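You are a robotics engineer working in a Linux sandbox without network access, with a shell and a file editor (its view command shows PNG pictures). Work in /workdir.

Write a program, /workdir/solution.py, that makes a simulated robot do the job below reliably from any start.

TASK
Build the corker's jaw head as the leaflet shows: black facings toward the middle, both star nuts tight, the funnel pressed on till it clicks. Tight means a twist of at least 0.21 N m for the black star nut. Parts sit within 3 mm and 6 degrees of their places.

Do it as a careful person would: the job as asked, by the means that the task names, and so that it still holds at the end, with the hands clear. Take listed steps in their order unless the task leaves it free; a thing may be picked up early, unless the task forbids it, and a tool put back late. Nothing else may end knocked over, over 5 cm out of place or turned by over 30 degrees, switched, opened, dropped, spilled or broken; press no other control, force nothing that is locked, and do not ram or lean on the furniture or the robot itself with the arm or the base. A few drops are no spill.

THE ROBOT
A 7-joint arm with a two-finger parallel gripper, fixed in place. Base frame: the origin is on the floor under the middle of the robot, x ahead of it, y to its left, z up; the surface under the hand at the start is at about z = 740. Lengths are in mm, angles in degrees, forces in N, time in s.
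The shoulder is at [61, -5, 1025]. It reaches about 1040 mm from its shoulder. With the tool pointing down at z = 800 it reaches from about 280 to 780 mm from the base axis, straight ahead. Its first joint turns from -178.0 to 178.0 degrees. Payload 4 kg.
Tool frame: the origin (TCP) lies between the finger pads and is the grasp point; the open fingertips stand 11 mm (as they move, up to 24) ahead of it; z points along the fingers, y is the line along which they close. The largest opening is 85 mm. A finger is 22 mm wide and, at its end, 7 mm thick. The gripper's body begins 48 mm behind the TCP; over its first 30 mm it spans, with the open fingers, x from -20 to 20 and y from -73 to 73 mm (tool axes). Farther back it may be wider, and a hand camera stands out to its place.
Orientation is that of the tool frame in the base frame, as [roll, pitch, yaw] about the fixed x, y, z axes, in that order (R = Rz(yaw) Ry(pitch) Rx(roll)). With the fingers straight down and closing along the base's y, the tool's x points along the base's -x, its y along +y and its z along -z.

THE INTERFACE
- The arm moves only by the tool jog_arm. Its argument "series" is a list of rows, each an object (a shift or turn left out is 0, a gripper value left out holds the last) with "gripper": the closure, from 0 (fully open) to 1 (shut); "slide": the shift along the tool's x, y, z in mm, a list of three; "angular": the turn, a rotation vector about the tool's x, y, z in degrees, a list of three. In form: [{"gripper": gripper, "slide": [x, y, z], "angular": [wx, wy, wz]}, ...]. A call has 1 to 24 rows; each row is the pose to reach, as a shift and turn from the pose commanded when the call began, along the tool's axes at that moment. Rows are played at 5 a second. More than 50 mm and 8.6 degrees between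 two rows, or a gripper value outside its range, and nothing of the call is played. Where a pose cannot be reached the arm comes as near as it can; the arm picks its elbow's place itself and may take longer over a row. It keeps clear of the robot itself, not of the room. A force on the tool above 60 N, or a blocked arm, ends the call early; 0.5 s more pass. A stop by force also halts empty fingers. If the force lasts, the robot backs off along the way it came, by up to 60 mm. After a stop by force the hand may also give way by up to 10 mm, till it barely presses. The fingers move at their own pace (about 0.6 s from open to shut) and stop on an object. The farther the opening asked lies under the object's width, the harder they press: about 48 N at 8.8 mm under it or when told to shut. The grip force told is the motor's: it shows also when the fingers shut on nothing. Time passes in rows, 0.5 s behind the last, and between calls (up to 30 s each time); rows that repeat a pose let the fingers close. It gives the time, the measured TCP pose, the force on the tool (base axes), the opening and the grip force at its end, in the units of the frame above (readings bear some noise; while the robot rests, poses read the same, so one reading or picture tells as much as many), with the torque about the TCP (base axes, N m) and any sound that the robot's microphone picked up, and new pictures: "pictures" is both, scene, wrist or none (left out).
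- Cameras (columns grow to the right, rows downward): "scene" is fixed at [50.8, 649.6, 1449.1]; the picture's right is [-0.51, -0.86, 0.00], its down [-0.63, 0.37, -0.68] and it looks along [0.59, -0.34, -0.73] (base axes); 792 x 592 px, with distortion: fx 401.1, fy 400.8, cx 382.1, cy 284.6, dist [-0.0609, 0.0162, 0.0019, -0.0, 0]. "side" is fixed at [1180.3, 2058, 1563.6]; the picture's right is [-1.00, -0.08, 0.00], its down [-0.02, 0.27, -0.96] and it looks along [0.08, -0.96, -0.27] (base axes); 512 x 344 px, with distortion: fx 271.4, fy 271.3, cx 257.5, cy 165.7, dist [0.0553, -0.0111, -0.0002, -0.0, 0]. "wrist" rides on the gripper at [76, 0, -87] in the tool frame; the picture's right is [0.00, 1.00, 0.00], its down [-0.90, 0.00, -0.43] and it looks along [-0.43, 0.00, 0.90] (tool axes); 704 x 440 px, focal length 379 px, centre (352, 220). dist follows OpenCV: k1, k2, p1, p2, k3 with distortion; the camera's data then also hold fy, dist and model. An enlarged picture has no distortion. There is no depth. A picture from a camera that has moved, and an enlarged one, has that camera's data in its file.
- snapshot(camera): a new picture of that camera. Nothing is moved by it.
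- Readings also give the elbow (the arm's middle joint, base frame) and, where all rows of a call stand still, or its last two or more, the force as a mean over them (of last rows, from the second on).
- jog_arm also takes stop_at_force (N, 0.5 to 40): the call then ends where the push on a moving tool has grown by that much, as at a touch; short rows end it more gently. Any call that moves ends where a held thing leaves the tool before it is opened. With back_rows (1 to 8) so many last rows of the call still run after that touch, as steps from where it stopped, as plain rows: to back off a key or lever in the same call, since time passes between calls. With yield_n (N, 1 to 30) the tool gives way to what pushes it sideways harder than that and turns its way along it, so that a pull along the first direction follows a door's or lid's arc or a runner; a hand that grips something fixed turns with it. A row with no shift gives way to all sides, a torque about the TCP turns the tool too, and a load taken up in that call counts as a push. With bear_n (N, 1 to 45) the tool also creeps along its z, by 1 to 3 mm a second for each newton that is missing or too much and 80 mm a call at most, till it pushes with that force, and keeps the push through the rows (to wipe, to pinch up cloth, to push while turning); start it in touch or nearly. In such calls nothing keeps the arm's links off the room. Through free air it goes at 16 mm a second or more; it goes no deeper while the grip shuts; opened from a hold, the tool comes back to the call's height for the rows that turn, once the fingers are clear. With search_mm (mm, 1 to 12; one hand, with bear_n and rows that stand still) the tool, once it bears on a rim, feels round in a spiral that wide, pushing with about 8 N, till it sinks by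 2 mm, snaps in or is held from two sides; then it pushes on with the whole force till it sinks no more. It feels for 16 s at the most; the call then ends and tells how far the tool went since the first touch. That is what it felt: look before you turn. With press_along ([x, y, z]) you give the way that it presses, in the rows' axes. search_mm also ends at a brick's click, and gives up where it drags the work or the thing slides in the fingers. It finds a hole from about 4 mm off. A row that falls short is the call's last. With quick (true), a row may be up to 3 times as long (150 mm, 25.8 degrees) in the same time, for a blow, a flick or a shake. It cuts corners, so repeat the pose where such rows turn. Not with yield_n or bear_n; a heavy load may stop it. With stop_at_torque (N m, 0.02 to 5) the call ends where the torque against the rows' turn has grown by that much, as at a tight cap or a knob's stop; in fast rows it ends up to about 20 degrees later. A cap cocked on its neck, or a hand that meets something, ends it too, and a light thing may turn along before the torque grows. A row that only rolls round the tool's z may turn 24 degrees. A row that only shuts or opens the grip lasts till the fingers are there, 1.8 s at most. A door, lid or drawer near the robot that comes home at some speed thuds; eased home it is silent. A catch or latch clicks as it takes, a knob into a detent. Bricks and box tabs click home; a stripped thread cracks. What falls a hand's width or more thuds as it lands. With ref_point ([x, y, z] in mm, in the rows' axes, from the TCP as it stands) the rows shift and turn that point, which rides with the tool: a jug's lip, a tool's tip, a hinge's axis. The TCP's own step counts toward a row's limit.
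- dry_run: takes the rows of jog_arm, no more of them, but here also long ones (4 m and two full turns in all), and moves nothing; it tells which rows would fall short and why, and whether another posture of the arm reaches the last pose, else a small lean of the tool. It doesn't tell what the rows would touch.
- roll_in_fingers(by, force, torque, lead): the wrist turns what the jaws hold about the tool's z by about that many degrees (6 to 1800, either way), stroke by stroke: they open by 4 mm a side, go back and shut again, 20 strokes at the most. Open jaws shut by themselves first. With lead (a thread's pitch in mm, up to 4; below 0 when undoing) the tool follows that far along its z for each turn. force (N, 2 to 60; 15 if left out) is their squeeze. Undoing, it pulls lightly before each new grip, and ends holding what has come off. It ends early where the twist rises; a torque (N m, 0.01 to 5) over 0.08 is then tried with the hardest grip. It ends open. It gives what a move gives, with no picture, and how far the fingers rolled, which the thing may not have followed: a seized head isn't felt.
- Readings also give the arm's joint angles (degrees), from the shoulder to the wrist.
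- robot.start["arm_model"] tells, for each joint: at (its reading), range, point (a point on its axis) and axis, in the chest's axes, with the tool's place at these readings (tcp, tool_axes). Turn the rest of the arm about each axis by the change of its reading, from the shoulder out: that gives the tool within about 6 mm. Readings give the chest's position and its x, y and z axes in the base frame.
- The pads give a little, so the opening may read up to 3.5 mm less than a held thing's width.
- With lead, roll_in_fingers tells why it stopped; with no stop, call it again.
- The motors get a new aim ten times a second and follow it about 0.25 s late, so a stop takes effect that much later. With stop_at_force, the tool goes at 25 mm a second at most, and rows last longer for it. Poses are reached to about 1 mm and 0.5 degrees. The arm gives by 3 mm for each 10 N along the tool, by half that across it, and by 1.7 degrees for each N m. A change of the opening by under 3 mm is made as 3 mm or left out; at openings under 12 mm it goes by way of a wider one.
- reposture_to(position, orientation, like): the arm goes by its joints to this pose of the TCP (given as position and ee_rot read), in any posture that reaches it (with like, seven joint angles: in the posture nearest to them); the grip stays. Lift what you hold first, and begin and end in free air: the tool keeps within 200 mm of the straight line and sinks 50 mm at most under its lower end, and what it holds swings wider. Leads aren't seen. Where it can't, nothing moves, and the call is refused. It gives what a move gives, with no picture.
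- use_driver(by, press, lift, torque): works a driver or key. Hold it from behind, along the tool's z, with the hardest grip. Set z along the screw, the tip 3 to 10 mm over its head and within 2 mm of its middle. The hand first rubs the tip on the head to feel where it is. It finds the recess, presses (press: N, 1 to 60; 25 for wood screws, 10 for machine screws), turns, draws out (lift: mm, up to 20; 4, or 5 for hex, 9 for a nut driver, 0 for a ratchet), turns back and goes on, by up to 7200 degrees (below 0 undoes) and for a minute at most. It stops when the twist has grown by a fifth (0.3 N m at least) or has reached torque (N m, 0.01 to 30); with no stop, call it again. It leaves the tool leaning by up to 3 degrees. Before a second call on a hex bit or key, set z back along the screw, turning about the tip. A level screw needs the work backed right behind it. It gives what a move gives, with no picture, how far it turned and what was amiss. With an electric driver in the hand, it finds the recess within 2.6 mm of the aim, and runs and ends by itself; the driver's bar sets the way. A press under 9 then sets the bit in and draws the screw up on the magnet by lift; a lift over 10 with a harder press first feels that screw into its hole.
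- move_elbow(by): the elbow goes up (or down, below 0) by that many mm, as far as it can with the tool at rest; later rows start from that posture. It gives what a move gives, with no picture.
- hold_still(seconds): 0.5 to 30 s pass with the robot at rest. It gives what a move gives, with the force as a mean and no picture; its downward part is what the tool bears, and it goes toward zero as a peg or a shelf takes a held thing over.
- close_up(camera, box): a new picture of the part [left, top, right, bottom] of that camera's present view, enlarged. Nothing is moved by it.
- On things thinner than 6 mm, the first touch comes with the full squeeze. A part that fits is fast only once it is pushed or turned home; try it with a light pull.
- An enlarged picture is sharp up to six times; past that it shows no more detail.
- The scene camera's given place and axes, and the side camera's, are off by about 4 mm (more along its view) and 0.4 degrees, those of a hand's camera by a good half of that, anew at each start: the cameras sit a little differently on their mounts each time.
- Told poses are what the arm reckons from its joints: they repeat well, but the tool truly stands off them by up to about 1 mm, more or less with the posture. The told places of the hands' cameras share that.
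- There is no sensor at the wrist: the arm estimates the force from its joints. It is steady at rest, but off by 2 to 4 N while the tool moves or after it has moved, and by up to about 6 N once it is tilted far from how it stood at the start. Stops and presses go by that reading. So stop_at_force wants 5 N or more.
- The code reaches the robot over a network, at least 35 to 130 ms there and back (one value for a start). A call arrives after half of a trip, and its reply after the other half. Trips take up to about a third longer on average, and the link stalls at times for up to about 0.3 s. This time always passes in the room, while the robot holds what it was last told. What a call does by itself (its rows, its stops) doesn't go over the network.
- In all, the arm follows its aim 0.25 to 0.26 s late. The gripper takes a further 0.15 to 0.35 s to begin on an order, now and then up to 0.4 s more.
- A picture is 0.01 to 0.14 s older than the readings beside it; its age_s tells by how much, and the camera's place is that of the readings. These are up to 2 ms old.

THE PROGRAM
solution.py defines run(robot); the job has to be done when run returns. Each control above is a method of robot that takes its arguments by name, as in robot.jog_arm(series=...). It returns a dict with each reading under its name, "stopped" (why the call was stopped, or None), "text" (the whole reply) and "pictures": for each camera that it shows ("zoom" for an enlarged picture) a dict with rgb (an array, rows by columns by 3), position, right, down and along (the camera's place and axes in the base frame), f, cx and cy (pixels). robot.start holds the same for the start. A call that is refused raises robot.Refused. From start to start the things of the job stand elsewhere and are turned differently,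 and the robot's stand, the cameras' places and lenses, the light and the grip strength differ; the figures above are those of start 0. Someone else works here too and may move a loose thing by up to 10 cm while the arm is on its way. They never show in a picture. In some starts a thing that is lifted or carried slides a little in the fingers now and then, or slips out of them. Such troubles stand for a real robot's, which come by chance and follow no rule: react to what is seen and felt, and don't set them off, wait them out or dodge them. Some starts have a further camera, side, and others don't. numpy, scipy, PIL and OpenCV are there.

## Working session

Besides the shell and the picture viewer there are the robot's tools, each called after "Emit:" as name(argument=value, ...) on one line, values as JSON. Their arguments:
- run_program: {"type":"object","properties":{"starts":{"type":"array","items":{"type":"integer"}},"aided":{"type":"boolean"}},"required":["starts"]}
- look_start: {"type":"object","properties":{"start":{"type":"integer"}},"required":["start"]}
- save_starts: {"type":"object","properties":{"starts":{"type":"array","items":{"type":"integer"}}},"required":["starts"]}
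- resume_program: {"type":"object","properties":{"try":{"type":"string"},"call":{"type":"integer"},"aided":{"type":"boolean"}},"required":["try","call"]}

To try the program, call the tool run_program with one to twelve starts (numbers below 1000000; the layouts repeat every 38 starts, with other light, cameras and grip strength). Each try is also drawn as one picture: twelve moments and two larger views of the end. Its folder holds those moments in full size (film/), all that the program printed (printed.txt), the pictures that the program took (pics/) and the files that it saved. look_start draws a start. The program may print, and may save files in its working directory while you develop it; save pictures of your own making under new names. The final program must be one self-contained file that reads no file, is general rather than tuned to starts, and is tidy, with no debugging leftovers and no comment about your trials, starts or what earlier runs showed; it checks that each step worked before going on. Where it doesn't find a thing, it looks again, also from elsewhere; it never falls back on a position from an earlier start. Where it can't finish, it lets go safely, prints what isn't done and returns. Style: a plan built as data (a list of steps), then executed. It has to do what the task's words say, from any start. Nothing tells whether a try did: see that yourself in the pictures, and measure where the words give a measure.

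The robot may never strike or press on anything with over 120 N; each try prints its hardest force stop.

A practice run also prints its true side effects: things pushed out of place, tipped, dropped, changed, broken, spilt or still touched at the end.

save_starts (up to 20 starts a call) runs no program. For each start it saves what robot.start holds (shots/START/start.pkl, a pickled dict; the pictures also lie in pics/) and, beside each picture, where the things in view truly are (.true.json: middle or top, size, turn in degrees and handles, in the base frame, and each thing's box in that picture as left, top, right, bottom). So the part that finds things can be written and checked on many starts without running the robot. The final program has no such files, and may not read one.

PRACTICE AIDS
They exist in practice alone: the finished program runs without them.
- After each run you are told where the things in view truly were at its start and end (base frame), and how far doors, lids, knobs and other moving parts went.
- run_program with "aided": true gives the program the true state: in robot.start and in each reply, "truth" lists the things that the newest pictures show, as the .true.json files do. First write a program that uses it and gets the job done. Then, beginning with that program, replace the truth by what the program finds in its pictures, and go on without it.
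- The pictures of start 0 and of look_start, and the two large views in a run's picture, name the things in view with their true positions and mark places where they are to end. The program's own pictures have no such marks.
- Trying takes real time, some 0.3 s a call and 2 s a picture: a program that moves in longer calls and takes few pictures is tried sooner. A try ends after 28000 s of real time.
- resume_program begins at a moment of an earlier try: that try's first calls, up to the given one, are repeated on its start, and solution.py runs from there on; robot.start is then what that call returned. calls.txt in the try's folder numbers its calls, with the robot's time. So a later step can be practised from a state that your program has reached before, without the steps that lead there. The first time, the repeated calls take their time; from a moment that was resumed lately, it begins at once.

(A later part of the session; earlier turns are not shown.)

```bash
cd /workdir && cat dev/p4_bench.py
```

```text
# ---------------------------------------------------------------- what lies where

def corners_of(pose, half):
    return apply(pose, grid(*((-h, h) for h in half)))


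def hull_of(view, box, margin=0.0):
    return cv2.convexHull(view.pixels(corners_of(box[0], box[1] + margin)).astype(np.float32))


def hull_holds(view, box, pixel, margin=0.0):
    return cv2.pointPolygonTest(hull_of(view, box, margin), tuple(map(float, pixel)), False) > 0


def mask_of(view, boxes, margin):
    mask = np.zeros(view.rgb.shape[:2], np.uint8)
    for box in boxes:
        if ((corners_of(*box) - view.eye) @ view.camera[:3, 2] > 50).all():
            cv2.fillConvexPoly(mask, np.rint(hull_of(view, box, margin)).astype(np.int32), 1)
    return mask > 0


def facing_agrees(view, pose):
    """For a jaw: the share of spots on it that are brass or black as they should be."""
    spots = [(x, y, z, 0, 0, np.sign(z)) for x in (-15, -8, 8, 15) for y in (-6, 6) for z in (-15, 15)]
    spots += [(x, y, z, 0, np.sign(y), 0) for x in (-15, -8, 8, 15) for y in (-9, 9) for z in (-8, 8)]
    spots = np.array(spots, float)
    places, normals = apply(pose, spots[:, :3]), spots[:, 3:] @ pose[:3, :3].T
    toward = view.eye - places
    seen = ((toward * normals).sum(1) > 0.25 * norm(toward, axis=1)) & view.shows(places)
    if not seen.any():
        return 0.0
    columns, rows = np.rint(view.pixels(places[seen])).astype(int).T
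    brass = view.tone[rows, columns, 0] - view.tone[rows, columns, 2] > 0.4
    return np.mean(brass != ((spots[seen, 0] > 0) & (spots[seen, 1] < 0)))


def paint_agrees(view, kind, pose):
    """How well the picture's colours bear out such a part at that pose, from 0 to 1."""
    if kind is JAW:
        return facing_agrees(view, pose)
    return min(1.0, view.share(view.paints[kind.paint], apply(pose, kind.spots)) / 0.7)


def fit_part(view, kind, poses, reach, doubt=ON_LEVEL, axes=np.eye(4)):
    """The best pose of such a part near the rough poses, and its score."""
    fits = [refine([view], kind.edges, pose, doubt, axes) for pose in sweep(view, kind.edges, poses, reach)[:3]]
    if kind is JAW:
        fits = [(pose, score * facing_agrees(view, pose)) for pose, score in fits]
    return max(fits, key=lambda fit: fit[1], default=(poses[0], 0.0))


def turnings(kind, pose, yaws=None):
    """The pose turned about the vertical by these yaws, or else in all ways that look different."""
    period = kind.period if abs(pose[2, 2]) > 0.98 else 360
    if yaws is None:
        yaws = np.arange(0, period, 4 if kind is COVER else 10)
    return [nudged(pose, np.array([0, 0, 0, 0, 0, yaw])) for yaw in yaws] if period else [pose]


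class Hunt:
    """A random search in several views for a part that may lie in any pose among known things."""

    def __init__(self, views, kind, boxes, twins):
        """boxes are the solids that it cannot lie in, twins those that have its colour."""
        self.views, self.kind, self.boxes = views, kind, boxes
        self.edges = kind.edges[::2].astype(np.float32)
        self.random = np.random.default_rng(0)
        self.likeness = []
        for view in views:
            mask = view.paints[kind.paint]
            if kind.paint == "black":
                mask = mask & (view.smooth[..., 1] < 0.7 * view.table_colour()[1])
            self.likeness.append((mask * np.where(view.table | mask_of(view, twins, 1), 0.5, 1)).astype(np.float32))

    def focus(self, blur, middle):
        """Blurs the edges and colours of the views by that many mm."""
        self.maps = []
        for view, likeness in zip(self.views, self.likeness):
            sigma, field = blur * view.scale(middle), view.edge_field(1.0)
            real, imaginary, likeness = (cv2.GaussianBlur(np.ascontiguousarray(part, np.float32), (0, 0), sigma)
                                         for part in (field.real, field.imag, likeness))
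            field = (real + 1j * imaginary) * np.hypot(1, sigma / 1.3)
            self.maps.append((view, field / np.maximum(abs(field), 1), likeness))

    @staticmethod
    def read(view, picture, points):
        columns, rows = np.moveaxis(np.clip(view.pixels(points) + 0.5, 0, view.size - 1).astype(int), -1, 0)
        return picture[rows, columns]

    def rate(self, turns, places):
        """For many poses at once: how well edges and colours agree, less what sinks into other things."""
        edges, rating = self.edges, 0
        spots = np.einsum("nij,mj->nmi", turns, self.kind.spots[::2]) + places[:, None]
        for view, field, likeness in self.maps:
            eyes = np.einsum("nij,ni->nj", turns, view.eye - places).astype(np.float32)
            first, second = (eyes @ edges[:, i:i + 3].T > (edges[:, :3] * edges[:, i:i + 3]).sum(1) for i in (6, 9))
            pose, edge = np.nonzero(np.where(edges[:, 12] > 0, first != second, first | second))
            points = np.einsum("nij,nj->ni", turns[pose], edges[edge, :3]) + places[pose]
            ahead = points + np.einsum("nij,nj->ni", turns[pose], edges[edge, 3:6])
            along = (view.pixels(ahead) - view.pixels(points)) @ [1, -1j]
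            agreement = -(self.read(view, field, points) * along ** 2).real / (abs(along) ** 2 + 0.1)
            rating += np.bincount(pose, agreement, len(turns)) / (np.bincount(pose, None, len(turns)) + 5)
            rating += self.read(view, likeness, spots).mean(1)
        return rating / len(self.maps) - 2 * self.sunk(spots)

    def sunk(self, spots):
        inside = np.zeros(spots.shape[:-1], bool)
        for pose, half in self.boxes:
            inside |= (abs(apply(inv(pose), spots)) < half - 1).all(-1)
        return inside.mean(-1)

    def best(self, turns, places, groups):
        """Of each of so many equal groups of poses the best one, with its rating."""
        ratings = np.concatenate([self.rate(turns[i:i + 3000], places[i:i + 3000]) for i in range(0, len(turns), 3000)])
        chosen = ratings.reshape(groups, -1).argmax(1) + np.arange(groups) * (len(turns) // groups)
        return turns[chosen], places[chosen], ratings[chosen]

    def run(self, region):
        """The best pose with its middle in that box, and its score."""
        kind, random, middle = self.kind, self.random, region[0][:3, 3]
        size, blur = max(kind.half), max(2.5, max(kind.half) / 16)
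        self.focus(min(size, 12) / 2, middle)
        places = apply(region[0], random.uniform(-1, 1, (400000, 3)) * region[1])
        if kind is not COVER:
            places = places[np.argsort(-sum(self.read(view, likeness, places) for view, _, likeness in self.maps))[:12000]]
        places = random.choice(places, 48000)
        turns = Rotation.random(len(places), random_state=0)
        if kind is COVER:
            turns = Rotation.from_euler("xyz", random.normal(0, (14, 12, 1000), (len(places), 3)), degrees=True)
        self.focus(blur, middle)
        turns, places, ratings = self.best(turns.as_matrix(), places, 4000)
        for count, children, share in ((500, 24, 1), (300, 32, 0.8), (150, 48, 0.6), (80, 64, 0.45), (40, 96, 0.3), (16, 160, 0.2)):
            self.focus(max(0.7, blur * share), middle)
            parents = np.repeat(np.argsort(-ratings)[:count], children)
            steps = random.normal(0, 1.2 * blur * share, (len(parents), 6)) * (random.random((len(parents), 6)) < 0.6)
            steps[::children] = 0
            arms = np.hypot(np.roll(kind.half, 1), np.roll(kind.half, 2))
            turns = turns[parents] @ Rotation.from_rotvec(1.5 * steps[:, 3:] / arms).as_matrix()
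            turns, places, ratings = self.best(turns, places[parents] + steps[:, :3] * [1, 1, 1.8], count)
        poses = [shift(*places[i]) @ turn(*Rotation.from_matrix(turns[i]).as_rotvec(degrees=True))
                 for i in np.argsort(-ratings)[:6]]
        pose, _ = max(map(self.polish, poses), key=lambda fit: fit[1])
        flips = [] if kind.reversible or kind is COVER else [turn(*180 * axis) for axis in (X, Y, Z)]
        pose, score = max((self.polish(pose @ flip) for flip in [np.eye(4)] + flips), key=lambda fit: fit[1])
        return (pose @ turn(x=180) if kind.reversible and pose[2, 2] < 0 else pose), score

    def polish(self, pose):
        pose, score = refine(self.views, self.kind.edges, pose, ANYHOW, reaches=(2.5, *FINE))
        paint = np.mean([paint_agrees(view, self.kind, pose) for view in self.views])
        return pose, score * paint * (1 - self.sunk(apply(pose, self.kind.spots)))


GOOD_FIT, FAIR_FIT = 0.7, 0.6
# Places to look from: distance from the base, bearing, height over the table, lean of the fingers.
STATIONS = [(500, 5, 300, 0), (500, 40, 300, 0), (670, 38, 305, 15), (650, 8, 305, 15), (670, -22, 305, 15),
            (500, -28, 300, 0), (800, -18, 270, 30), (800, 8, 290, 30), (800, 32, 270, 30),
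            (560, 55, 260, 5), (590, 22, 260, 5), (590, -10, 260, 5), (560, -45, 260, 5),
            (450, -12, 220, 0), (450, 22, 220, 0)]


class Bench:
    """Keeps track of the housing, the loose parts and the free table."""
    CELL, ORIGIN, CELLS = 4.0, np.array([100.0, -800.0]), (280, 420)

    def __init__(self, arm):
        self.arm = arm
        self.housing = None             # pose of the middle of its top face
        self.table = NOMINAL_TABLE
        self.things = []                # the loose parts
        self.built = []                 # the steps whose parts are built in
        self.cover_rest = []            # the box of the cover's rest, once it is known
        self.dismissed = []             # patches that were looked at and are no parts
        self.bare = np.zeros(self.CELLS, bool)

    def visit(self, radius, bearing, height, lean):
        pose = turn(z=bearing) @ shift(radius, 0, self.table + height) @ fingers_down(0, lean)
        self.arm.travel(pose, self.table + 150)

    # ---- the housing

    def find_housing(self):
        for station in [(600, 8, 305, 10)] + STATIONS:
            self.visit(*station)
            view = self.arm.look()
            greens = [(area, place) for colour, place, area in patches(view, self.table - TABLE)
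                      if colour == "green" and area > 3000]
            for _, place in sorted(greens, key=lambda green: -green[0]):
                self.arm.go(shift(*place + 190 * Z) @ fingers_down(heading(place)))
                view = self.arm.look()
                poses = [shift(*place) @ turn(z=yaw) for yaw in np.arange(-90, 90, 3)]
                pose = sweep(view, HOUSING_EDGES, poses, 60)[0]
                pose, score = refine([view], HOUSING_EDGES, pose, (10, 10, 10, 0, 0, 10))
                if score > 0.4:
                    self.housing, self.arm.white = pose, view.table_colour()
                    return
        raise Trouble("the housing was not found")

    def calibrate(self):
        """Feels the housing's height, then fits its pose and the camera's mount to views from all round."""
        arm = self.arm
        spot = self.housing @ shift(44, -50, tip_reach(0))
        arm.open_to(0)
        arm.travel(spot @ shift(z=14) @ fingers_down(0), self.table + 150)
        if arm.feel(spot @ shift(z=-12) @ fingers_down(0), 6) < 2:
            raise Trouble("the housing's top was not felt")
        top = arm.tool[2, 3] - tip_reach(0)
        self.housing, self.table = at_height(self.housing, top), top + TABLE
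        arm.rise(top + 90)
        arm.open_to(FULL_OPENING)
        views = []
        for aside, yaw in ((-60, 0), (0, -90), (0, 0), (60, 0), (0, 90), (0, 178)):
            arm.go(self.housing @ shift(0, aside, 90) @ fingers_down(yaw))
            views.append(arm.zoom(self.housing[:3, 3], 115))
        rough = self.housing

        def arrange(numbers, view):
            view.remount(shift(*numbers[:3]) @ turn(*numbers[3:6]))
            return nudged(rough, numbers[6:])

        numbers = solve(views, HOUSING_EDGES, arrange, (3, 3, 3, 0.3, 0.3, 0.3, 5, 5, 0, 0, 0, 2), (6, 3, 1.2, 0.6))
        scores = [view.match(moved(arrange(numbers, view), HOUSING_EDGES)) for view in views]
        if np.median(scores) < 0.5:
            raise Trouble("the views of the housing do not agree")
        self.housing = nudged(rough, numbers[6:])
        arm.mount = shift(*numbers[:3]) @ turn(*numbers[3:6])

    # ---- loose parts

    def missing(self, kinds=KINDS):
        return [kind for kind in kinds if sum(thing.kind is kind for thing in self.things + self.built) < kind.count]

    def seated_things(self):
        return [Thing(step.kind, self.housing @ step.seat) for step in self.built]

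    def fixtures(self):
        return ([(self.housing @ shift(*middle), np.array(half, float)) for middle, half in HOUSING_BOXES]
                + [thing.box() for thing in self.seated_things()])

    def boxes(self, but=None):
        return self.fixtures() + [thing.box() for thing in self.things if thing is not but]

    def survey(self, kinds=KINDS):
        """Looks over the table until all parts of these kinds are known; the second round is thorough."""
        for thorough in (False, True):
            self.dismissed = []
            for station in STATIONS:
                if not self.missing(kinds):
                    return
                self.visit(*station)
                self.update(thorough)
        for kind, side in product(kinds, (-50, 50)):
            if self.missing([kind]):
                self.hunt(kind, apply(self.housing, side * Y))

    def find_again(self, kind, place):
        """Searches for a part of that kind near the place where it was lost, and on the housing."""
        local = apply(inv(self.housing), place)
        on_housing = apply(self.housing, np.clip(local, (-30, -60, 0), (30, 60, 0)))
        searches = [partial(self.look_round, place, aside) for aside in (0, -9, 9)]
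        if norm(on_housing[:2] - place[:2]) < 170:
            searches.insert(1, partial(self.hunt, kind, on_housing))
        if 400 < norm(place[:2]) < 760:
            searches.append(partial(self.hunt, kind, place))
        for search in searches:
            if self.missing([kind]):
                search()

    def look_round(self, place, aside):
        radius = norm(place[:2])
        lean = np.clip((radius - 640) / 7, 0, 35)
        self.dismissed = []
        self.visit(np.clip(radius - 30 - 3 * lean, 420, 830), heading(place) + aside, 190, lean)
        self.update(thorough=True)

    def hunt(self, kind, place):
        """Searches round that place, from three sides, for a part of that kind that may lie anyhow."""
        arm, views = self.arm, []
        spot = shift(*place[:2], self.table + 165)
        for spin in (120, 0, -120) if arm.spin > 0 else (-120, 0, 120):
            arm.closure = 0.0
            arm.travel(spot @ fingers_down(heading(place) + spin), self.table + 150)
            views.append(arm.look())
        twins = [thing.box() for thing in self.things + self.seated_things() if thing.kind.paint == kind.paint]
        top = (at_height(spot, self.table - 50), np.array([400.0, 400.0, 50.0]))
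        region = (at_height(spot, self.table + 45), np.array([110.0, 110.0, 42.0]))
        pose, score = Hunt(views, kind, self.boxes() + [top], twins).run(region)
        if score > 0.45:
            self.things.append(Thing(kind, pose, tuple(views)))

    def update(self, thorough):
        """Takes a picture; forgets parts that are gone and learns those that are new.

        A thorough look also finds parts that lie on their sides or heads.
        """
        if self.arm.opening < FULL_OPENING - 3:
            self.arm.open_to(FULL_OPENING)
        view = self.arm.look()
        self.mark_bare(view)
        others = ~(view.table | mask_of(view, self.boxes(), 3)) if thorough else None
        seen = [(colour, place, area, view.pixels(place)) for colour, place, area in patches(view, self.table + 15, others)]
        for thing in [thing for thing in self.things if not thing.views]:
            if view.shows(corners_of(*thing.box())).all() and not self.hidden(view, thing) and not any(
                    colour == thing.kind.patch and hull_holds(view, thing.box(), pixel)
                    for colour, _, _, pixel in seen):
                self.things.remove(thing)
        order = {"dark": 1, "any": 2}
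        for colour, place, area, pixel in sorted(seen, key=lambda patch: (order.get(patch[0], 0), -patch[2])):
            kinds = [kind for kind in KINDS if kind.patch == colour and kind.areas[0] < area < kind.areas[1]]
            if colour == "any":
                kinds = [kind for kind in self.missing() if 0.3 < area / (4 * kind.half[0] * kind.half[1]) < 4]
            known = any(hull_holds(view, box, pixel, 3) for box in self.fixtures()) or any(
                hull_holds(view, thing.box(), pixel, 4 * (colour in order))
                for thing in self.things if colour in (*order, thing.kind.patch))
            tried = any(other == colour and norm(place - spot) < 6 for other, spot in self.dismissed)
            if kinds and not known and not tried and view.shows(place + grid((-9, 9), (-9, 9), (0,))).all():
                if not self.identify(place, kinds, thorough):
                    self.dismissed.append((colour, place))

    def hidden(self, view, thing):
        return any(crosses(apply(inv(pose), view.eye), apply(inv(pose), thing.pose[None, :3, 3]),
                           np.array([[-half, half]]))[0] for pose, half in self.boxes(but=thing))

    def identify(self, place, kinds, thorough):
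        """Takes a closer look at that place and notes the part that lies there, if there is one."""
        view = self.arm.zoom(place, 75)
        spot = shift(place[0], place[1], self.table)
        fits = [(kind, *fit_part(view, kind, turnings(kind, spot @ kind.rest(index)), 15))
                for kind in kinds for index in range(len(kind.rests) if thorough else 1)]
        kind, pose, score = max(fits, key=lambda fit: fit[2])
        if kind is COVER and score > 0.35:
            pose, score = fit_part(self.arm.zoom(place, 190), kind, turnings(kind, pose), 4)
        if score < (FAIR_FIT if thorough else GOOD_FIT):
            return False
        self.things = [thing for thing in self.things if apart(thing.pose, pose) > 12] + [Thing(kind, pose)]
        if kind is COVER and not self.cover_rest:
            self.cover_rest = [(at_height(pose, self.table + 5), np.array([64.0, 36.0, 5.0]))]
        return True

    # ---- free room

    def mark_bare(self, view):
        cells = grid(*map(np.arange, self.CELLS))
        places = np.c_[self.ORIGIN + self.CELL * cells, np.full(len(cells), self.table)]
        pixels = np.rint(view.pixels(places)).astype(int)
        inside = ((pixels >= 0) & (pixels < view.size)).all(1)
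        self.bare[tuple(cells[inside].T)] |= view.table[pixels[inside, 1], pixels[inside, 0]]

    def strangeness(self):
        """For each cell, how far it lies inside of what is not table: the leaflet, cartons, the edge."""
        free = self.bare.astype(np.uint8)
        for pose, half in self.boxes() + self.cover_rest:
            cells = (corners_of(pose, half + 20)[:, :2] - self.ORIGIN) / self.CELL
            cv2.fillConvexPoly(free, cv2.convexHull(np.rint(cells[:, ::-1]).astype(np.int32)), 1)
        strange = cv2.morphologyEx(1 - free, cv2.MORPH_OPEN, cv2.getStructuringElement(cv2.MORPH_ELLIPSE, (15, 15)))
        return self.CELL * (cv2.distanceTransform(strange, cv2.DIST_L2, 3)
                            - cv2.distanceTransform(1 - strange, cv2.DIST_L2, 3))

    def clearance_gauge(self, but=None):
        """A function that tells how near a cloud of points comes to anything on the table."""
        depth = self.strangeness()
        boxes = [(inv(pose), pose, half) for pose, half in self.boxes(but) + self.cover_rest]

        def gauge(points):
            cells = np.clip(np.rint((points[:, :2] - self.ORIGIN) / self.CELL).astype(int), 0,
                            np.array(self.CELLS) - 1)
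            slope = np.maximum(points[:, 2] - self.table - 40, 0) / 1.5
            gaps = [np.min(slope - depth[cells[:, 0], cells[:, 1]])]
            for local, pose, half in boxes:
                if norm(pose[:2, 3] - points[0, :2]) < 200 + half.max():
                    outside = abs(apply(local, points)) - half
                    gaps.append(np.min(norm(np.maximum(outside, 0), axis=1) + np.minimum(outside.max(1), 0)))
            return min(gaps)

        return gauge
```

```bash
cd /workdir && cat dev/p5_pick.py
```

```text
# ---------------------------------------------------------------- picking

LEANS = range(-40, 60, 5)       # within these the hand stays clear of the table


@dataclass
class Grasp:
    tool: np.ndarray
    width: float
    final: bool                 # held as its step needs it; otherwise it is set down nearer or turned
    opening: float = FULL_OPENING


def closing_lines(thing):
    """(direction, width, cost) of the nearly level lines along which the fingers can close on a part."""
    kind, axes = thing.kind, thing.pose[:3, :3].T
    if kind is JAW:
        lines = [(apply(turn(z=skew), axis), 2 * half, 2 * abs(skew))
                 for axis, half in zip(axes, kind.half) for skew in (0, -10, 10, -20, 20)]
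    elif kind is COVER:
        lines = [(axes[1], kind.width, 0)]
    else:
        others = [apply(turn(z=yaw), X) for yaw in range(0, 180, 15)] if abs(axes[2, 2]) > 0.97 else [Z]
        lines = [(np.cross(axes[2], other), kind.width, 0) for other in others]
    lines = [(sign * way / norm(way), width, cost) for way, width, cost in lines for sign in (1, -1)]
    return [(way, width, cost + 100 * abs(way[2])) for way, width, cost in lines if abs(way[2]) < 0.6]


def pinch(thing, way, width, lean):
    """The tool's pose that has the part as well between its pads as what it lies on allows."""
    down = way * way[2] - Z
    pose = np.eye(4)
    pose[:3, :3] = np.stack([np.cross(way, down) / norm(down), way, down / norm(down)], 1)
    point = apply(thing.pose, thing.kind.waist * Z)
    room = point[2] - thing.span()[0] - 1.5
    sine, cosine = max(abs(np.sin(np.radians(lean))), 1e-3), np.cos(np.radians(lean))
    deep = min(5, 0.7 * room)
    aside = np.clip(11 - (room - deep * cosine) / sine, 0, 8)
    deep = min(deep, (room - (11 - aside) * sine) / cosine)
    return shift(*point) @ pose @ turn(y=lean) @ shift(np.sign(lean) * aside, 0, deep - tip_reach(width))


def setting_lean(held):
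    """How many quarter turns the held part will still lack, and the lean at which to set it down."""
    axis = held.pose[:3, 2 if abs(held.pose[1, 2]) < 0.7 else 0]
    leans = wrap(heading([-axis[2], axis[0]]) + np.arange(0, 360, 90))
    options = [(round(1 - held.kind.uprightness(fingers_down(0, lean) @ held.pose)), lean)
               for lean in leans if LEANS[0] - 5 < lean < LEANS[-1] + 5]
    return min(options, key=lambda option: (option[0], abs(option[1])))


class Picker:
    """Brings a part into the fingers."""

    def __init__(self, arm, bench):
        self.arm, self.bench = arm, bench

    def seat_tool(self, step, held):
        """The tool's pose that sets a part, held at that pose, on its seat."""
        seat = self.bench.housing @ step.seat
        if step.kind is JAW:
            return seat @ inv(held)
        yaws = [0 if held[0, 3] < 0 else 180] if step.kind is SPRING else [0, 180]
        tools = [seat @ turn(z=yaw - yaw_of(inv(held))) @ inv(held) for yaw in yaws]
        return min(tools, key=lambda tool: abs(self.arm.spin_of(tool) + 20))

    def final_grasps(self, step, thing):
        """(cost, grasp) for the ways to take a standing part so that it can be built in."""
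        kind, pose = thing.kind, thing.pose
        if pose[2, 2] < 0.995:
            return
        tips = max(kind.half[2] - step.depth, self.bench.table + 1.5 - pose[2, 3])
        for yaw in range(0, 360, {0: 15, 360: 180}.get(kind.period, kind.period)):
            sides = {JAW: [np.cos(np.radians(yaw))], SPRING: [-1, 1]}.get(kind, [0])
            for side in sides:
                tool = pose @ turn(z=yaw) @ shift(side * step.offset, 0, tips + tip_reach(kind.width)) @ fingers_down(0)
                here, there = (abs(self.arm.spin_of(at)) for at in (tool, self.seat_tool(step, inv(tool) @ pose)))
                cost = here / 4 + 3 * max(here - 140, 0) + max(there - 120, 0) + 10 * (side > 0 and kind is SPRING)
                yield cost, Grasp(tool, kind.width, True)

    def first_grasps(self, thing):
        """(cost, grasp) for the ways to take a part in order to set it down nearer or to right it."""
        kind = thing.kind
        spare = thing.span()[1] - apply(thing.pose, kind.waist * Z)[2]
        asides = (0, -25, 25, -45, 45) if kind is COVER else (0, -7, 7)
        for way, width, cost in closing_lines(thing):
            along = np.cross(Z, way) / norm(np.cross(Z, way))
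            for lean in LEANS:
                tool = pinch(thing, way, width, lean)
                spin = abs(self.arm.spin_of(tool))
                if spin < (150 if lean == 0 else 135):
                    lacking, later = setting_lean(Thing(kind, inv(tool) @ thing.pose))
                    total = 300 * (1 + lacking) + cost + max(abs(lean - 7), abs(later - 7)) + spin / 10
                    for aside, up in grid(asides, [0] if kind is COVER else np.arange(0, min(spare, 13), 4)):
                        moved_by = shift(*aside * along + up * Z)
                        yield total + 100 * abs(aside) / asides[-1] + 20 * up, Grasp(moved_by @ tool, width, False)

    def plan_grasp(self, step, thing):
        """The cheapest grasp that is in reach and leaves room round the hand, or None."""
        gauge = self.bench.clearance_gauge(but=thing)
        best, least = None, np.inf
        for options in (self.final_grasps(step, thing), self.first_grasps(thing)):
            for cost, grasp in sorted(options, key=lambda option: option[0]) if least > 300 else []:
                if cost > least:
                    break
                if self.arm.reaches(grasp.tool) and self.arm.reaches(shift(z=60) @ grasp.tool):
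                    for extra in (22, 10):
                        opening = min(grasp.width + extra, FULL_OPENING)
                        room = gauge(apply(grasp.tool, hand_points(opening)))
                        total = cost + (22 - extra) + 30 * max(8 - room, 0)
                        if room > 0 and total < least:
                            best, least = replace(grasp, opening=opening), total
        return best

    def choose(self, step):
        """A part of the step's kind that can be taken, fallen ones first and then the nearest, and its grasp."""
        bench, kind = self.bench, step.kind
        if not any(thing.kind is kind for thing in bench.things):
            bench.survey([kind])
        things = [thing for thing in bench.things if thing.kind is kind]
        for thing in sorted(things, key=lambda thing: (not thing.views, norm(thing.pose[:2, 3]))):
            grasp = self.plan_grasp(step, thing)
            if grasp:
                return thing, grasp
        for thing in things:
            bench.things.remove(thing)
            bench.find_again(kind, thing.pose[:3, 3])
        raise Trouble(f"no {kind.name} was found that can be taken")

    def hover(self, thing, grasp):
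        """The pose from which the open fingers come down on the part."""
        lowest = apply(grasp.tool, hand_points(grasp.opening))[:, 2].min()
        up = Z - grasp.tool[:3, 1] * grasp.tool[2, 1]
        return shift(*up / up[2] * (max(self.bench.table + 48, thing.span()[1] + 14) - lowest)) @ grasp.tool

    def approach(self, step):
        """Stands over a part of the step's kind, freshly seen, and returns it with its grasp."""
        arm, bench, kind = self.arm, self.bench, step.kind
        for _ in range(4):
            thing, grasp = self.choose(step)
            arm.closure = 1 - grasp.opening / FULL_OPENING
            hover = self.hover(thing, grasp)
            arm.travel(hover, hover[2, 3] + 55)
            view = arm.zoom(thing.pose[:3, 3], 50 + max(kind.half))
            if thing.views:
                pose, _ = refine([view, *thing.views], kind.edges, thing.pose, ANYHOW)
                score = view.match(moved(pose, kind.edges)) + 0.25
            else:
                pose, score = fit_part(view, kind, turnings(kind, thing.pose, (0, -5, 5)), 8)
            if score >= FAIR_FIT:
                grasp.tool, thing.pose = pose @ inv(thing.pose) @ grasp.tool, pose
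                return thing, grasp
            bench.things.remove(thing)
            bench.find_again(kind, thing.pose[:3, 3])
        raise Trouble(f"the {kind.name} is never where it was seen")

    def take(self, thing, grasp):
        arm, kind = self.arm, thing.kind
        arm.go(self.hover(thing, grasp))
        self.bench.things.remove(thing)
        arm.let_go_at = thing.pose[:3, 3]
        if arm.feel(grasp.tool, 10) > 2.5:
            raise Trouble(f"the fingers met something beside the {kind.name}")
        arm.open_to(grasp.width - kind.squeeze)
        if not -4.5 < arm.opening - grasp.width < 2.5:
            arm.open_to(grasp.opening)
            raise Trouble(f"the {kind.name} is not well gripped")
        arm.held = Thing(kind, self.squared(inv(arm.tool) @ thing.pose))
        arm.rise(arm.aim[2, 3] + 60)

    @staticmethod
    def squared(pose):
        """The pose in the tool's frame after the pads have centred the part and turned it flat to them."""
        pose = shift(y=-pose[1, 3]) @ pose
        axis = pose[:3, np.argmax(abs(pose[1, :3]))]
        return pose if abs(axis[1]) < 0.9 else nudged(pose, np.r_[0, 0, 0, np.degrees(np.cross(axis, Y) * np.sign(axis[1]))])

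    def setting_place(self):
        """The tool's pose that puts the held part, as upright as may be, on the nearest free spot."""
        arm, bench, held = self.arm, self.bench, self.arm.held
        lacking, lean = setting_lean(held)
        hand = hand_points(min(arm.opening + 14, FULL_OPENING))
        gauge, reach = bench.clearance_gauge(), 35 + max(held.kind.half)
        square = grid(np.linspace(-reach, reach, 7), np.linspace(-reach, reach, 7), (bench.table + 5,))
        spots = [apply(turn(z=bearing), radius * X) for radius in range(500, 730, 20) for bearing in range(-50, 60, 2)]
        best, most = None, -np.inf
        for spot in sorted(spots, key=lambda spot: norm(spot[:2] - arm.tool[:2, 3])):
            side = 90 if arm.spin > 0 else -90
            for spin in ([] if lacking else [np.clip(arm.spin, -120, 120)]) + [side, -side]:
                tool = fingers_down(heading(spot) + spin, lean)
                part = Thing(held.kind, tool @ held.pose)
                lowest = min(part.span()[0], apply(tool, hand)[:, 2].min() - 2)
                tool = shift(*spot[:2] - part.pose[:2, 3], bench.table - lowest) @ tool
                if arm.reaches(tool) and arm.reaches(shift(z=90) @ tool):
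                    room = min(gauge(square + spot), gauge(apply(tool, hand)))
                    if room > 15:
                        return tool
                    if room > most:
                        best, most = tool, room
        if most < -25:
            raise Trouble(f"there is no room to set the {held.kind.name} down")
        return best

    def set_down(self):
        arm, bench, held = self.arm, self.bench, self.arm.held
        tool = self.setting_place()
        arm.travel(shift(z=14) @ tool, max(tool[2, 3] + 90, arm.aim[2, 3]))
        arm.feel(shift(z=-1.5) @ tool, 6)
        pose, kind = arm.tool @ held.pose, held.kind
        arm.open_to(arm.opening + 14)
        if kind.uprightness(pose) > 0.99:
            pose = shift(*pose[:2, 3], bench.table + kind.half[2]) @ turn(z=heading(pose[:, 0]))
        bench.things.append(Thing(kind, pose))
        arm.rise(tool[2, 3] + 60)

    def fetch(self, step):
        for _ in range(5):
            thing, grasp = self.approach(step)
            self.take(thing, grasp)
            if grasp.final:
                return
            self.set_down()
        raise Trouble(f"the {step.kind.name} could not be stood up within reach")
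```

```bash
cd /workdir && cat dev/p6_job.py; cat dev/dbg.py; cat dev/t.py; cat dev/tr.sh dev/lg.sh dev/ev.sh
```

```text
# ---------------------------------------------------------------- the plan

@dataclass(frozen=True, eq=False)
class Step:
    name: str
    kind: Kind
    seat: np.ndarray    # the part's final pose in the housing's frame
    entry: float        # how far over its seat it first meets something
    depth: float        # how far the fingertips reach down its sides
    offset: float       # where they hold it, along its x
    put: str            # the method of Builder that puts it in
    fasten: str = ""    # the method that then makes it fast


PLAN = [
    Step("outlet bush pressed into the bore", BUSH, shift(z=FLOOR - 6), 12, 5.5, 0, "put_bush", "press_bush"),
    *(Step(f"jaw {k + 1} in the pocket", JAW, turn(z=90 * k) @ shift(22.25, 9.25, FLOOR + 15) @ turn(z=-90),
           30, 12, 9.25, "put_jaw") for k in range(4)),
    *(Step(f"spring {k + 1} in its slot", SPRING, turn(z=90 * k) @ shift(40, 9, FLOOR + 14),
           30, 10.5, 4.5, "put_spring") for k in range(4)),
    Step("cover on the studs", COVER, shift(z=DECK + 4) @ turn(z=90), 16, 7, 0, "put_cover"),
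    *(Step(f"star nut {k + 1} tight", NUT, shift(0, y, LID + 8), 8, 11, 0, "put_nut", "tighten_nut")
      for k, y in enumerate((STUD, -STUD))),
    Step("funnel clicked into the cover", FUNNEL, shift(z=LID + 10), 7, 12, 0, "put_funnel", "snap_funnel"),
]

TRIES = 7
TIGHT = 0.21            # N m
# Where a part is tried, one place after the other, when it lands on a rim.
AROUND = np.array([(0, 0)] * 2 + [apply(turn(z=angle), radius * Y)[:2] for radius, angles in (
    (0.7, (0, 180, 90, 270)), (1.2, (0, 180, 60, 240, 120, 300))) for angle in angles])


# ---------------------------------------------------------------- building

class Builder:
    """Carries out the steps of the plan."""

    def __init__(self, robot):
        self.arm = Arm(robot)
        self.bench = Bench(self.arm)
        self.picker = Picker(self.arm, self.bench)

    # ---- measuring

    def seat(self, step):
        return self.bench.housing @ step.seat

    def zoom(self, point, size):
        view = self.arm.zoom(point, size)
        view.blockers = [(thing.pose, np.array(thing.kind.half) - 0.5) for thing in self.bench.seated_things()]
        return view

    def sight(self, step):
        """Carries the part over its seat and measures it in the fingers, and the housing under it."""
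        arm, bench, kind = self.arm, self.bench, step.kind
        goal = self.picker.seat_tool(step, arm.held.pose)
        clear = bench.housing[2, 3] + LID + 28 + kind.half[2] - self.seat(step)[2, 3]
        arm.travel(shift(z=step.entry + 7) @ goal, goal[2, 3] + clear)
        expected = arm.tool @ arm.held.pose
        view = self.zoom(expected[:3, 3] - 10 * Z, 200 if kind is COVER else 110)
        part = self.in_fingers(view, kind, expected)
        arm.held.pose = inv(arm.tool) @ part
        view.blockers.append((part, np.array(kind.half) + 0.5))
        bench.housing, _ = refine([view], HOUSING_EDGES, bench.housing, (1.5, 1.5, 0, 0, 0, 0.5))

    def in_fingers(self, view, kind, expected):
        """The held part's pose. It keeps its height and lean unless the picture shows that it has slid."""
        tool, yaw = view.tool, 1 if kind.period else 0
        slid, score = refine([view], kind.edges, expected, (3, 1, 2, 0.5, 2, yaw), tool)
        if score < 0.8:
            poses = [tool @ nudged(inv(tool) @ expected, np.array([0, 0, z, 0, lean, 0]))
                     for z in (0, 4, 8) for lean in range(-24, 25, 6)]
            other, better = fit_part(view, kind, poses, 10, (4, 2, 4, 0.5, 6, yaw), tool)
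            if better > score + 0.1:
                slid, score = other, better
        if score < FAIR_FIT - 0.1:
            raise Trouble(f"the {kind.name} is not seen well in the fingers")
        if abs(slid[2, 3] - expected[2, 3]) > 2.5 or norm(turn_of(slid @ inv(expected))) > 3:
            return slid
        return refine([view], kind.edges, shift(*(slid - expected)[:2, 3]) @ expected, (3, 1, 0, 0, 0, yaw), tool)[0]

    def well_held(self, step):
        """Whether the part still sits in the fingers so that they clear its neighbours."""
        pose, kind = self.arm.held.pose, step.kind
        depth = tip_reach(kind.width) - pose[2, 3] + kind.half[2]
        return pose[2, 2] < -np.cos(np.radians(5)) and abs(abs(pose[0, 3]) - step.offset) < 4 and -4 < depth - step.depth < 2.5

    def seated(self, step, over=0.0):
        """Whether a picture shows the part on its seat, or by no more than that over it."""
        arm, kind, seat = self.arm, step.kind, self.seat(step)
        z = seat[2, 3] + kind.half[2] + 55
        if apart(arm.aim, seat) > 15:
            arm.travel(at_height(shift(*seat[:3, 3]), z + 15) @ fingers_down(heading(seat[:, 3])), z + 50)
        arm.rise(z)
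        view = arm.zoom(seat[:3, 3], 200 if kind is COVER else 100)
        top = kind.edges[kind.edges[:, 2] > kind.half[2] - 1.5]
        poses = turnings(kind, shift(z=over / 2) @ seat, None if kind is NUT else (0,))
        pose, score = refine([view], top, sweep(view, top, poses, 2.5)[0], (3, 3, 3 + over, 0, 0, 3))
        x, y, z = apply(inv(seat), pose[:3, 3])
        square = kind is NUT or norm(turn_of(inv(seat) @ pose)) < 5
        score *= paint_agrees(view, kind, pose)
        return score > 0.45 and norm([x, y]) < 2.8 + over / 2 and -4.5 < z < 4.5 + over and square

    def off(self, step):
        """How far the held part stands off its seat, in the seat's axes."""
        return apply(inv(self.seat(step)), (self.arm.tool @ self.arm.held.pose)[:3, 3])

    # ---- putting parts in

    def aim(self, step, x, y, z):
        """The tool's pose that holds the part this far off its seat, in the seat's axes."""
        seat = self.seat(step)
        return seat @ shift(x, y, z) @ inv(seat) @ self.picker.seat_tool(step, self.arm.held.pose)

    def enter(self, step, rim, aims, force=6.0, depth=2.0):
        """Taps the part down at one aim after the other until it is that deep under the rim's height."""
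        for x, y in aims:
            self.arm.go(self.aim(step, x, y, rim + 2.5))
            self.arm.feel(self.aim(step, x, y, rim - depth - 0.35 * force), force, stride=1.2)
            if self.off(step)[2] < rim - depth:
                return
            self.arm.rise(self.arm.aim[2, 3] + 2.5)
        raise Trouble(f"the {step.kind.name} does not find its way in")

    def bed(self, step, x=0.0, y=0.0):
        """Slides the entered part down onto its seat and lets go."""
        if self.arm.feel(self.aim(step, x, y, -0.7), 18) > 4:
            raise Trouble(f"the {step.kind.name} sticks on its way down")
        self.arm.open_to(step.kind.width + 5)

    def pass_jaws(self, step, x, y):
        self.arm.go(self.aim(step, x, y, step.entry + 2))
        if self.arm.feel(self.aim(step, x, y, 2.5 - FLOOR), 7) > 3:
            raise Trouble(f"the {step.kind.name} lands on a jaw")

    def put_bush(self, step):
        self.arm.go(self.aim(step, 0, 0, step.entry + 2.5))
        self.arm.feel(self.aim(step, 0, 0, step.depth + 1), 6, stride=1.2)
        for force in (12, 25):
            if self.off(step)[2] > step.entry - 3.5:
                self.arm.bear(force, search_mm=2)
        if self.off(step)[2] > step.entry - 2:
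            raise Trouble("the outlet bush does not enter the bore")
        self.arm.open_to(step.kind.width + 6)

    def put_jaw(self, step):
        """A jaw passes its neighbours with room to spare, closes up to them and slides down along them."""
        others = [apply(inv(self.seat(step)), self.seat(other)[:3, 3]) for other in self.bench.built
                  if other.kind is JAW]
        ahead = any(x > 20 and y > -30 for x, y, _ in others)
        beside = any(x < 0 and y < -20 for x, y, _ in others)
        self.pass_jaws(step, -2 if ahead else 1.5, 2 if beside else -1.5)
        self.enter(step, -FLOOR, [(0.4 + more if ahead else 1.5 + more, -0.4 - more if beside else -1.5 - more)
                                  for more in (0, 0.5, 1, 1.5)])
        self.arm.go(self.aim(step, -0.3, 0.3, 10))
        self.bed(step, -0.3, 0.3)

    def put_spring(self, step):
        self.pass_jaws(step, 2, 0)
        self.enter(step, -FLOOR, AROUND * [0.6, 1] - [0.4, 0])
        self.bed(step)

    def put_cover(self, step):
        self.enter(step, step.entry, AROUND, force=8, depth=3)
        if self.arm.feel(self.aim(step, 0, 0, -0.7), 8) > 1.7:
            self.arm.bear(15, search_mm=2)
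        self.bed(step)

    def put_nut(self, step):
        """Sets the nut on its stud and runs it on by two turns."""
        self.arm.go(self.aim(step, 0, 0, step.entry + 2))
        if self.arm.feel(self.aim(step, 0, 0, 0), 6, stride=1.2) < 2:
            raise Trouble("the star nut does not meet its stud")
        self.arm.roll(by=720, force=15, torque=0.3, lead=1.25)

    def put_funnel(self, step):
        self.arm.heard = ""
        self.enter(step, step.entry, AROUND, depth=3)
        self.arm.feel(self.aim(step, 0, 0, -2), 8)
        self.arm.open_to(step.kind.width + 10)

    # ---- making parts fast

    def touch(self, step, opening):
        """Lays the fingertips on the part's top and returns how far that stands over its seated height."""
        arm = self.arm
        top = apply(self.seat(step), step.kind.half[2] * Z)
        goal = shift(*top + tip_reach(opening) * Z) @ fingers_down(yaw_of(arm.aim))
        arm.rise(goal[2, 3] + 14)
        arm.open_to(opening)
        arm.go(shift(z=14) @ goal)
        return arm.feel(shift(z=-2.5) @ goal, 6) - 2.5

    def press(self, force):
        """Presses on from a touch and returns how far the fingers sank."""
        before = self.arm.tool[2, 3]
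        return before - self.arm.bear(force, rows=10)["position"][2]

    def press_bush(self, step):
        height = self.touch(step, 0) - self.press(44)
        self.arm.rise(self.arm.aim[2, 3] + 30)
        self.arm.open_to(40)
        if height > 1.5:
            raise Trouble("the outlet bush stands proud of the floor")

    def stroke(self, start):
        """Turns the hand by 72 degrees in stages and returns the mean of the four greatest twists."""
        twists = []
        for angle in range(6, 73, 6):
            self.arm.play([start @ turn(z=angle)] * 2)
            twists.append(self.arm.reading["ft_torque"][2])
        return np.mean(sorted(twists)[-4:])

    def tighten_nut(self, step):
        """Runs the nut down, then wrenches it with the hardest grip and measures the twist that it holds."""
        arm, kind = self.arm, step.kind
        grip = apply(self.seat(step), (kind.half[2] - step.depth + tip_reach(kind.width)) * Z)
        start = shift(*grip) @ fingers_down(40)
        if norm(arm.aim[:3, 3] - grip) > 12:
            arm.open_to(kind.width + 14)
            arm.go(shift(z=25) @ start)
            arm.feel(shift(z=2) @ start, 10)
        if not any(arm.roll(by=1800, force=15, torque=0.3, lead=1.25)["stopped"] for _ in range(5)):
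            raise Trouble("the star nut turns without getting tight")
        arm.open_to(kind.width + 14)
        arm.go(start)
        idle = self.stroke(start)
        arm.go(start)
        arm.open_to(0)
        twist = self.stroke(start) - idle
        arm.open_to(kind.width + 14)
        if twist < TIGHT + 0.05:
            raise Trouble("the star nut is not tight")
        height = self.touch(step, 0)
        arm.rise(arm.aim[2, 3] + 30)
        arm.open_to(44)
        if height > 2:
            raise Trouble("the star nut is stuck over the cover")

    def snap_funnel(self, step):
        arm = self.arm
        if "snap" not in arm.heard:
            self.touch(step, 41)
            for force in (28, 45):
                if "snap" not in arm.heard:
                    self.press(force)
            if "snap" not in arm.heard:
                arm.play([shift(z=-0.3 * force) @ arm.aim for force in (15, 30, 40, 46, 50, 53, 53)])
                arm.ease()
            arm.open_to(60)
        if "snap" not in arm.heard:
            raise Trouble("the funnel does not click")

    # ---- steps and their repair

    def prepare(self, _):
        self.bench.find_housing()
        self.bench.calibrate()
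        self.bench.survey()

    def back_off(self):
        self.arm.ease()
        self.arm.rise(max(self.arm.aim[2, 3] + 30, self.bench.table + 125))

    def review(self):
        """Jaws that have been pushed off their seats count as loose parts again."""
        for step in [step for step in self.bench.built if step.kind is JAW]:
            if not self.seated(step):
                self.bench.built.remove(step)
                self.bench.hunt(JAW, self.seat(step)[:3, 3])

    def regroup(self, step, attempt):
        """After a trouble: finds out where the part is, and returns whether that is its seat."""
        arm, bench = self.arm, self.bench
        if arm.held and attempt % 2 == 0:
            self.picker.set_down()
            if step.kind is JAW:
                self.review()
        if arm.held or arm.let_go_at is None or not bench.missing([step.kind]):
            return False
        if norm(arm.let_go_at[:2] - self.seat(step)[:2, 3]) < 25 and self.seated(step, 8 * bool(step.fasten)):
            return True
        bench.find_again(step.kind, arm.let_go_at)
        return False

    def build(self, step, attempt):
        arm = self.arm
        if attempt == 0 or not self.regroup(step, attempt):
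            if not arm.held:
                self.picker.fetch(step)
            self.sight(step)
            if not self.well_held(step):
                self.back_off()
                self.picker.set_down()
                raise Trouble(f"the {step.kind.name} slid in the fingers")
            getattr(self, step.put)(step)
        if step.fasten:
            getattr(self, step.fasten)(step)
        if not self.seated(step):
            raise Trouble(f"the {step.kind.name} is not seen on its seat")

    def persist(self, action):
        """Calls action(attempt) until it ends without a trouble."""
        for attempt in range(TRIES):
            try:
                if attempt:
                    self.back_off()
                return action(attempt)
            except Trouble as trouble:
                last = trouble
        raise GiveUp(last)

    def carry_out(self, plan):
        self.persist(self.prepare)
        for _ in range(2 * len(plan)):
            if not self.undone(plan):
                return
            step, self.arm.let_go_at = self.undone(plan)[0], None
            self.persist(partial(self.build, step))
            self.bench.built.append(step)
        raise GiveUp("the jaws do not stay on their seats")

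    def undone(self, plan):
        return [step for step in plan if step not in self.bench.built]

    def withdraw(self, _):
        """Sets down what is still held and takes the hand well clear."""
        self.back_off()
        if self.arm.held:
            self.picker.set_down()
        self.bench.visit(480, 0, 260, 0)


def run(robot):
    builder = Builder(robot)
    try:
        builder.carry_out(PLAN)
    except GiveUp as reason:
        left = ", ".join(step.name for step in builder.undone(PLAN))
        print(f"Stopped because {reason}. Not done: {left}.")
    try:
        builder.persist(builder.withdraw)
    except GiveUp as reason:
        print(f"The hand is not clear because {reason}.")

# ======================= development only =======================
import json as _json, time as _time
np.set_printoptions(precision=2, suppress=True, linewidth=200)
_log = open('log.txt', 'w', buffering=1)
def _f(x):
    if isinstance(x, np.ndarray) and x.shape == (4, 4): return str(P6(x))
    if isinstance(x, (np.ndarray, float, np.floating)): return str(np.round(x, 2))
    if isinstance(x, (Kind, Step)): return x.name
    if isinstance(x, Thing): return x.kind.name + _f(x.pose)
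    if isinstance(x, Grasp): return f'G{_f(x.tool)} w{x.width} o{x.opening:.0f} {x.final}'
    if isinstance(x, View): return f'v{x.n}'
    if isinstance(x, (tuple, list)): return ' '.join(map(_f, x))
    return str(x)
def L(*a): print(*map(_f, a), file=_log)
def P6(p):
    return np.r_[p[:3, 3], heading(p[:, 0]), np.degrees(np.arccos(np.clip(p[2, 2], -1, 1)))].round(1)
class _Spy:
    def __init__(s, robot): s._r = robot; s.start = robot.start; s.Refused = robot.Refused; s.n = 0; s.pic = 0
    def __getattr__(s, name):
        def call(**kw):
            r = getattr(s._r, name)(**kw); s.n += 1
            if name in ('snapshot', 'close_up'):
                s.pic += 1; s.truth = r.get('truth', []); return r
            extra = [l for l in r['text'].split('\n') if not l.startswith(('time', 'position', 'ee_rot', 'force:', 'ft_t', 'width', 'gripper_f', 'joint', 'elbow', 'chest', 'mean force')) and 'stops so far' not in l]
            o = {k: v for k, v in kw.items() if k != 'series'}
            L('   .', s.n, name[:4], len(kw.get('series', [])), str(o or ''), str(r['position']), str(r['ee_rot']), 'F', str(r['force']), 'T', r['ft_torque'][2], 'w', r['width'], r['gripper_force'], 't', int(r['time']), 'q', str([int(q) for q in r['joint angles']]), ' | '.join(e[:120] for e in extra))
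            return r
        return call
_views = []
_view_of = Arm.view_of
def view_of(self, reading, name):
    v = _view_of(self, reading, name); v.n = self.robot.n
    _views.append(dict(n=v.n, name=name, tool=v.tool.tolist(), opening=v.opening, mount=self.mount.tolist(), white=self.white.tolist(),
                       truth=[[t['name'], *t['centre'], t['yaw'], t['tilt']] for t in reading.get('truth', [])]))
    _json.dump(_views, open('views.json', 'w')); return v
Arm.view_of = view_of
_fit_part = fit_part
def fit_part(view, kind, *a):
    r = _fit_part(view, kind, *a); L('  fit', view, kind, r); return r
_refine = refine
_loud = [0]
def refine(views, model, pose, *a, **k):
    r = _refine(views, model, pose, *a, **k)
    if model is HOUSING_EDGES: L('  housing', views[0], (r[0] - pose)[:3, 3], r[1])
    elif _loud[0]: _loud[0] -= 1; L('  ref', views[0], (r[0] - pose)[:3, 3], turn_of(r[0] @ inv(pose)), r[1])
    return r
def _trace(cls, name, after=lambda self, r, *a: r, loud=0):
    old = getattr(cls, name)
    def new(self, *a, **k):
        _loud[0] = loud
        r = old(self, *a, **k); L('  ' + name, after(self, r, *a)); return r
    setattr(cls, name, new)
_trace(Bench, 'calibrate', lambda s, r: (s.housing, s.arm.mount[:3, 3], turn_of(s.arm.mount)))
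_trace(Picker, 'plan_grasp'); _trace(Picker, 'setting_place')
_trace(Builder, 'in_fingers', lambda s, r, v, k, e: ((inv(v.tool) @ r - inv(v.tool) @ e)[:3, 3], turn_of(inv(v.tool) @ r @ inv(e) @ v.tool)), 1)
_trace(Builder, 'seated', loud=1)
for _n in ('off', 'touch', 'press', 'stroke', 'regroup'): _trace(Builder, _n)
_hunt = Hunt.run
def hunt_run(self, region):
    t = _time.process_time(); r = _hunt(self, region); L('  hunt', self.kind, self.views, r, round(_time.process_time() - t))
    import pickle
    pickle.dump(dict(kind=self.kind.name, views=[v.n for v in self.views], boxes=self.boxes, twins=self.twins, region=region, result=r), open(f'hunt{self.views[0].n}.pkl', 'wb'))
    return r
Hunt.run = hunt_run
_hinit = Hunt.__init__
def hinit(self, views, kind, boxes, twins): _hinit(self, views, kind, boxes, twins); self.twins = twins
Hunt.__init__ = hinit
_build = Builder.build
def build(self, step, attempt):
    L('STEP', step.name, attempt)
    _build(self, step, attempt)
Builder.build = build
def _trouble(self, *a):
    Exception.__init__(self, *a); L('TROUBLE', _spy[0].n, *a); print(_spy[0].n, *a)
Trouble.__init__ = _trouble
_spy = []
_run = run
def run(robot):
    t = _time.process_time(); s = _Spy(robot); _spy[:] = [s]; _run(s); L('END pics', s.pic, 'cpu', _time.process_time() - t)
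import sys,json,glob,time,os
sys.path.insert(0,'/workdir/dev')
from PIL import Image
exec(''.join(open(f'/workdir/dev/{n}').read() for n in ('p1_geometry.py','p2_view.py')))
np.set_printoptions(precision=2,suppress=True,linewidth=170)
CAM=np.eye(4); CAM[:3,:3]=np.array([[0,1,0],[-0.9032,0,-0.4293],[-0.4293,0,0.9032]]).T; CAM[:3,3]=[76.3,0,-86.6]
def loadv(path,opening=85.,mount=np.eye(4),white=np.ones(3)):
    c=json.load(open(path[:-4]+'.json')); c['rgb']=np.array(Image.open(path).convert('RGB'))
    v=View(c,np.eye(4),opening,mount,white); v.tool=v.told@inv(CAM); return v
def overlay(v,E,im=None,col=(255,0,255)):
    im=v.rgb.copy() if im is None else im
    for u in v.pixels(E[v.visible(E),:3]): cv2.circle(im,tuple(np.rint(u).astype(int)),1,col,-1)
    return im
def sheet(ims,cols,out='/workdir/pics/m.png',sc=1):
    ims=[cv2.resize(i,None,fx=sc,fy=sc,interpolation=cv2.INTER_AREA) for i in ims]
    ims+= [ims[0]*0]*(-len(ims)%cols)
    Image.fromarray(np.concatenate([np.concatenate(ims[i:i+cols],1) for i in range(0,len(ims),cols)])).save(out)
NAME={'outlet bush':BUSH,'brass corker jaw':JAW,'red jaw spring':SPRING,'jaw cover':COVER,'black star nut':NUT,'cork guide funnel':FUNNEL}
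exec(open('/workdir/dev/p3_arm.py').read()); exec(open('/workdir/dev/p4_bench.py').read())
KN={k.name:k for k in KINDS}
def views_of(run):
    run=glob.glob(f'/workdir/runs/{run}*')[0]
    V=json.load(open(run+'/views.json')); pics=sorted((p for p in glob.glob(run+'/pics/*.png') if not p.split('/')[-1].startswith('000')),key=lambda p:int(p.split('/')[-1].split('_')[0]))
    def get(n):
        v,p=[(v,p) for v,p in zip(V,pics) if v['n']==n][0]
        view=loadv(p,v['opening'],np.array(v['mount']),np.array(v.get('white',[1,1,1]))); view.truth=v.get('truth'); view.tool=np.array(v['tool']); view.path=p; return view
    return get
def P6(p):
    return np.r_[p[:3, 3], heading(p[:, 0]), np.degrees(np.arccos(np.clip(p[2, 2], -1, 1)))].round(2)
#!/bin/bash
# context of troubles: tr.sh RUN pattern before after [width]
for d in /workdir/runs/$1*; do grep -q "TROUBLE.*$2" $d/log.txt || continue; echo "== $(basename $d)"
sed -E 's/ q \[[^]]*\]//; s/ T -?[0-9.]+//; s/ +/ /g; s/stopped in //; s/; the commanded.*//' $d/log.txt | grep -m ${6:-4} -B$3 -A$4 "TROUBLE.*$2" | cut -c1-${5:-170}; done
#!/bin/bash
# compact log: lg.sh run [from-pattern]
sed -E 's/ q \[[^]]*\]//; s/ +/ /g' runs/$1*/log.txt | awk -v p="${2:-.}" '$0~p{f=1} f' | cut -c1-${3:-260}
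#!/bin/bash
# events of a run without the plain moves
/workdir/dev/lg.sh $1 "${2:-STEP}" 420 | grep -vE '^ \. [0-9]+ jog_ [0-9]+ (\[|\{.stop_at_force)|^ housing' | sed -E 's/T -?[0-9.]+ //'
```

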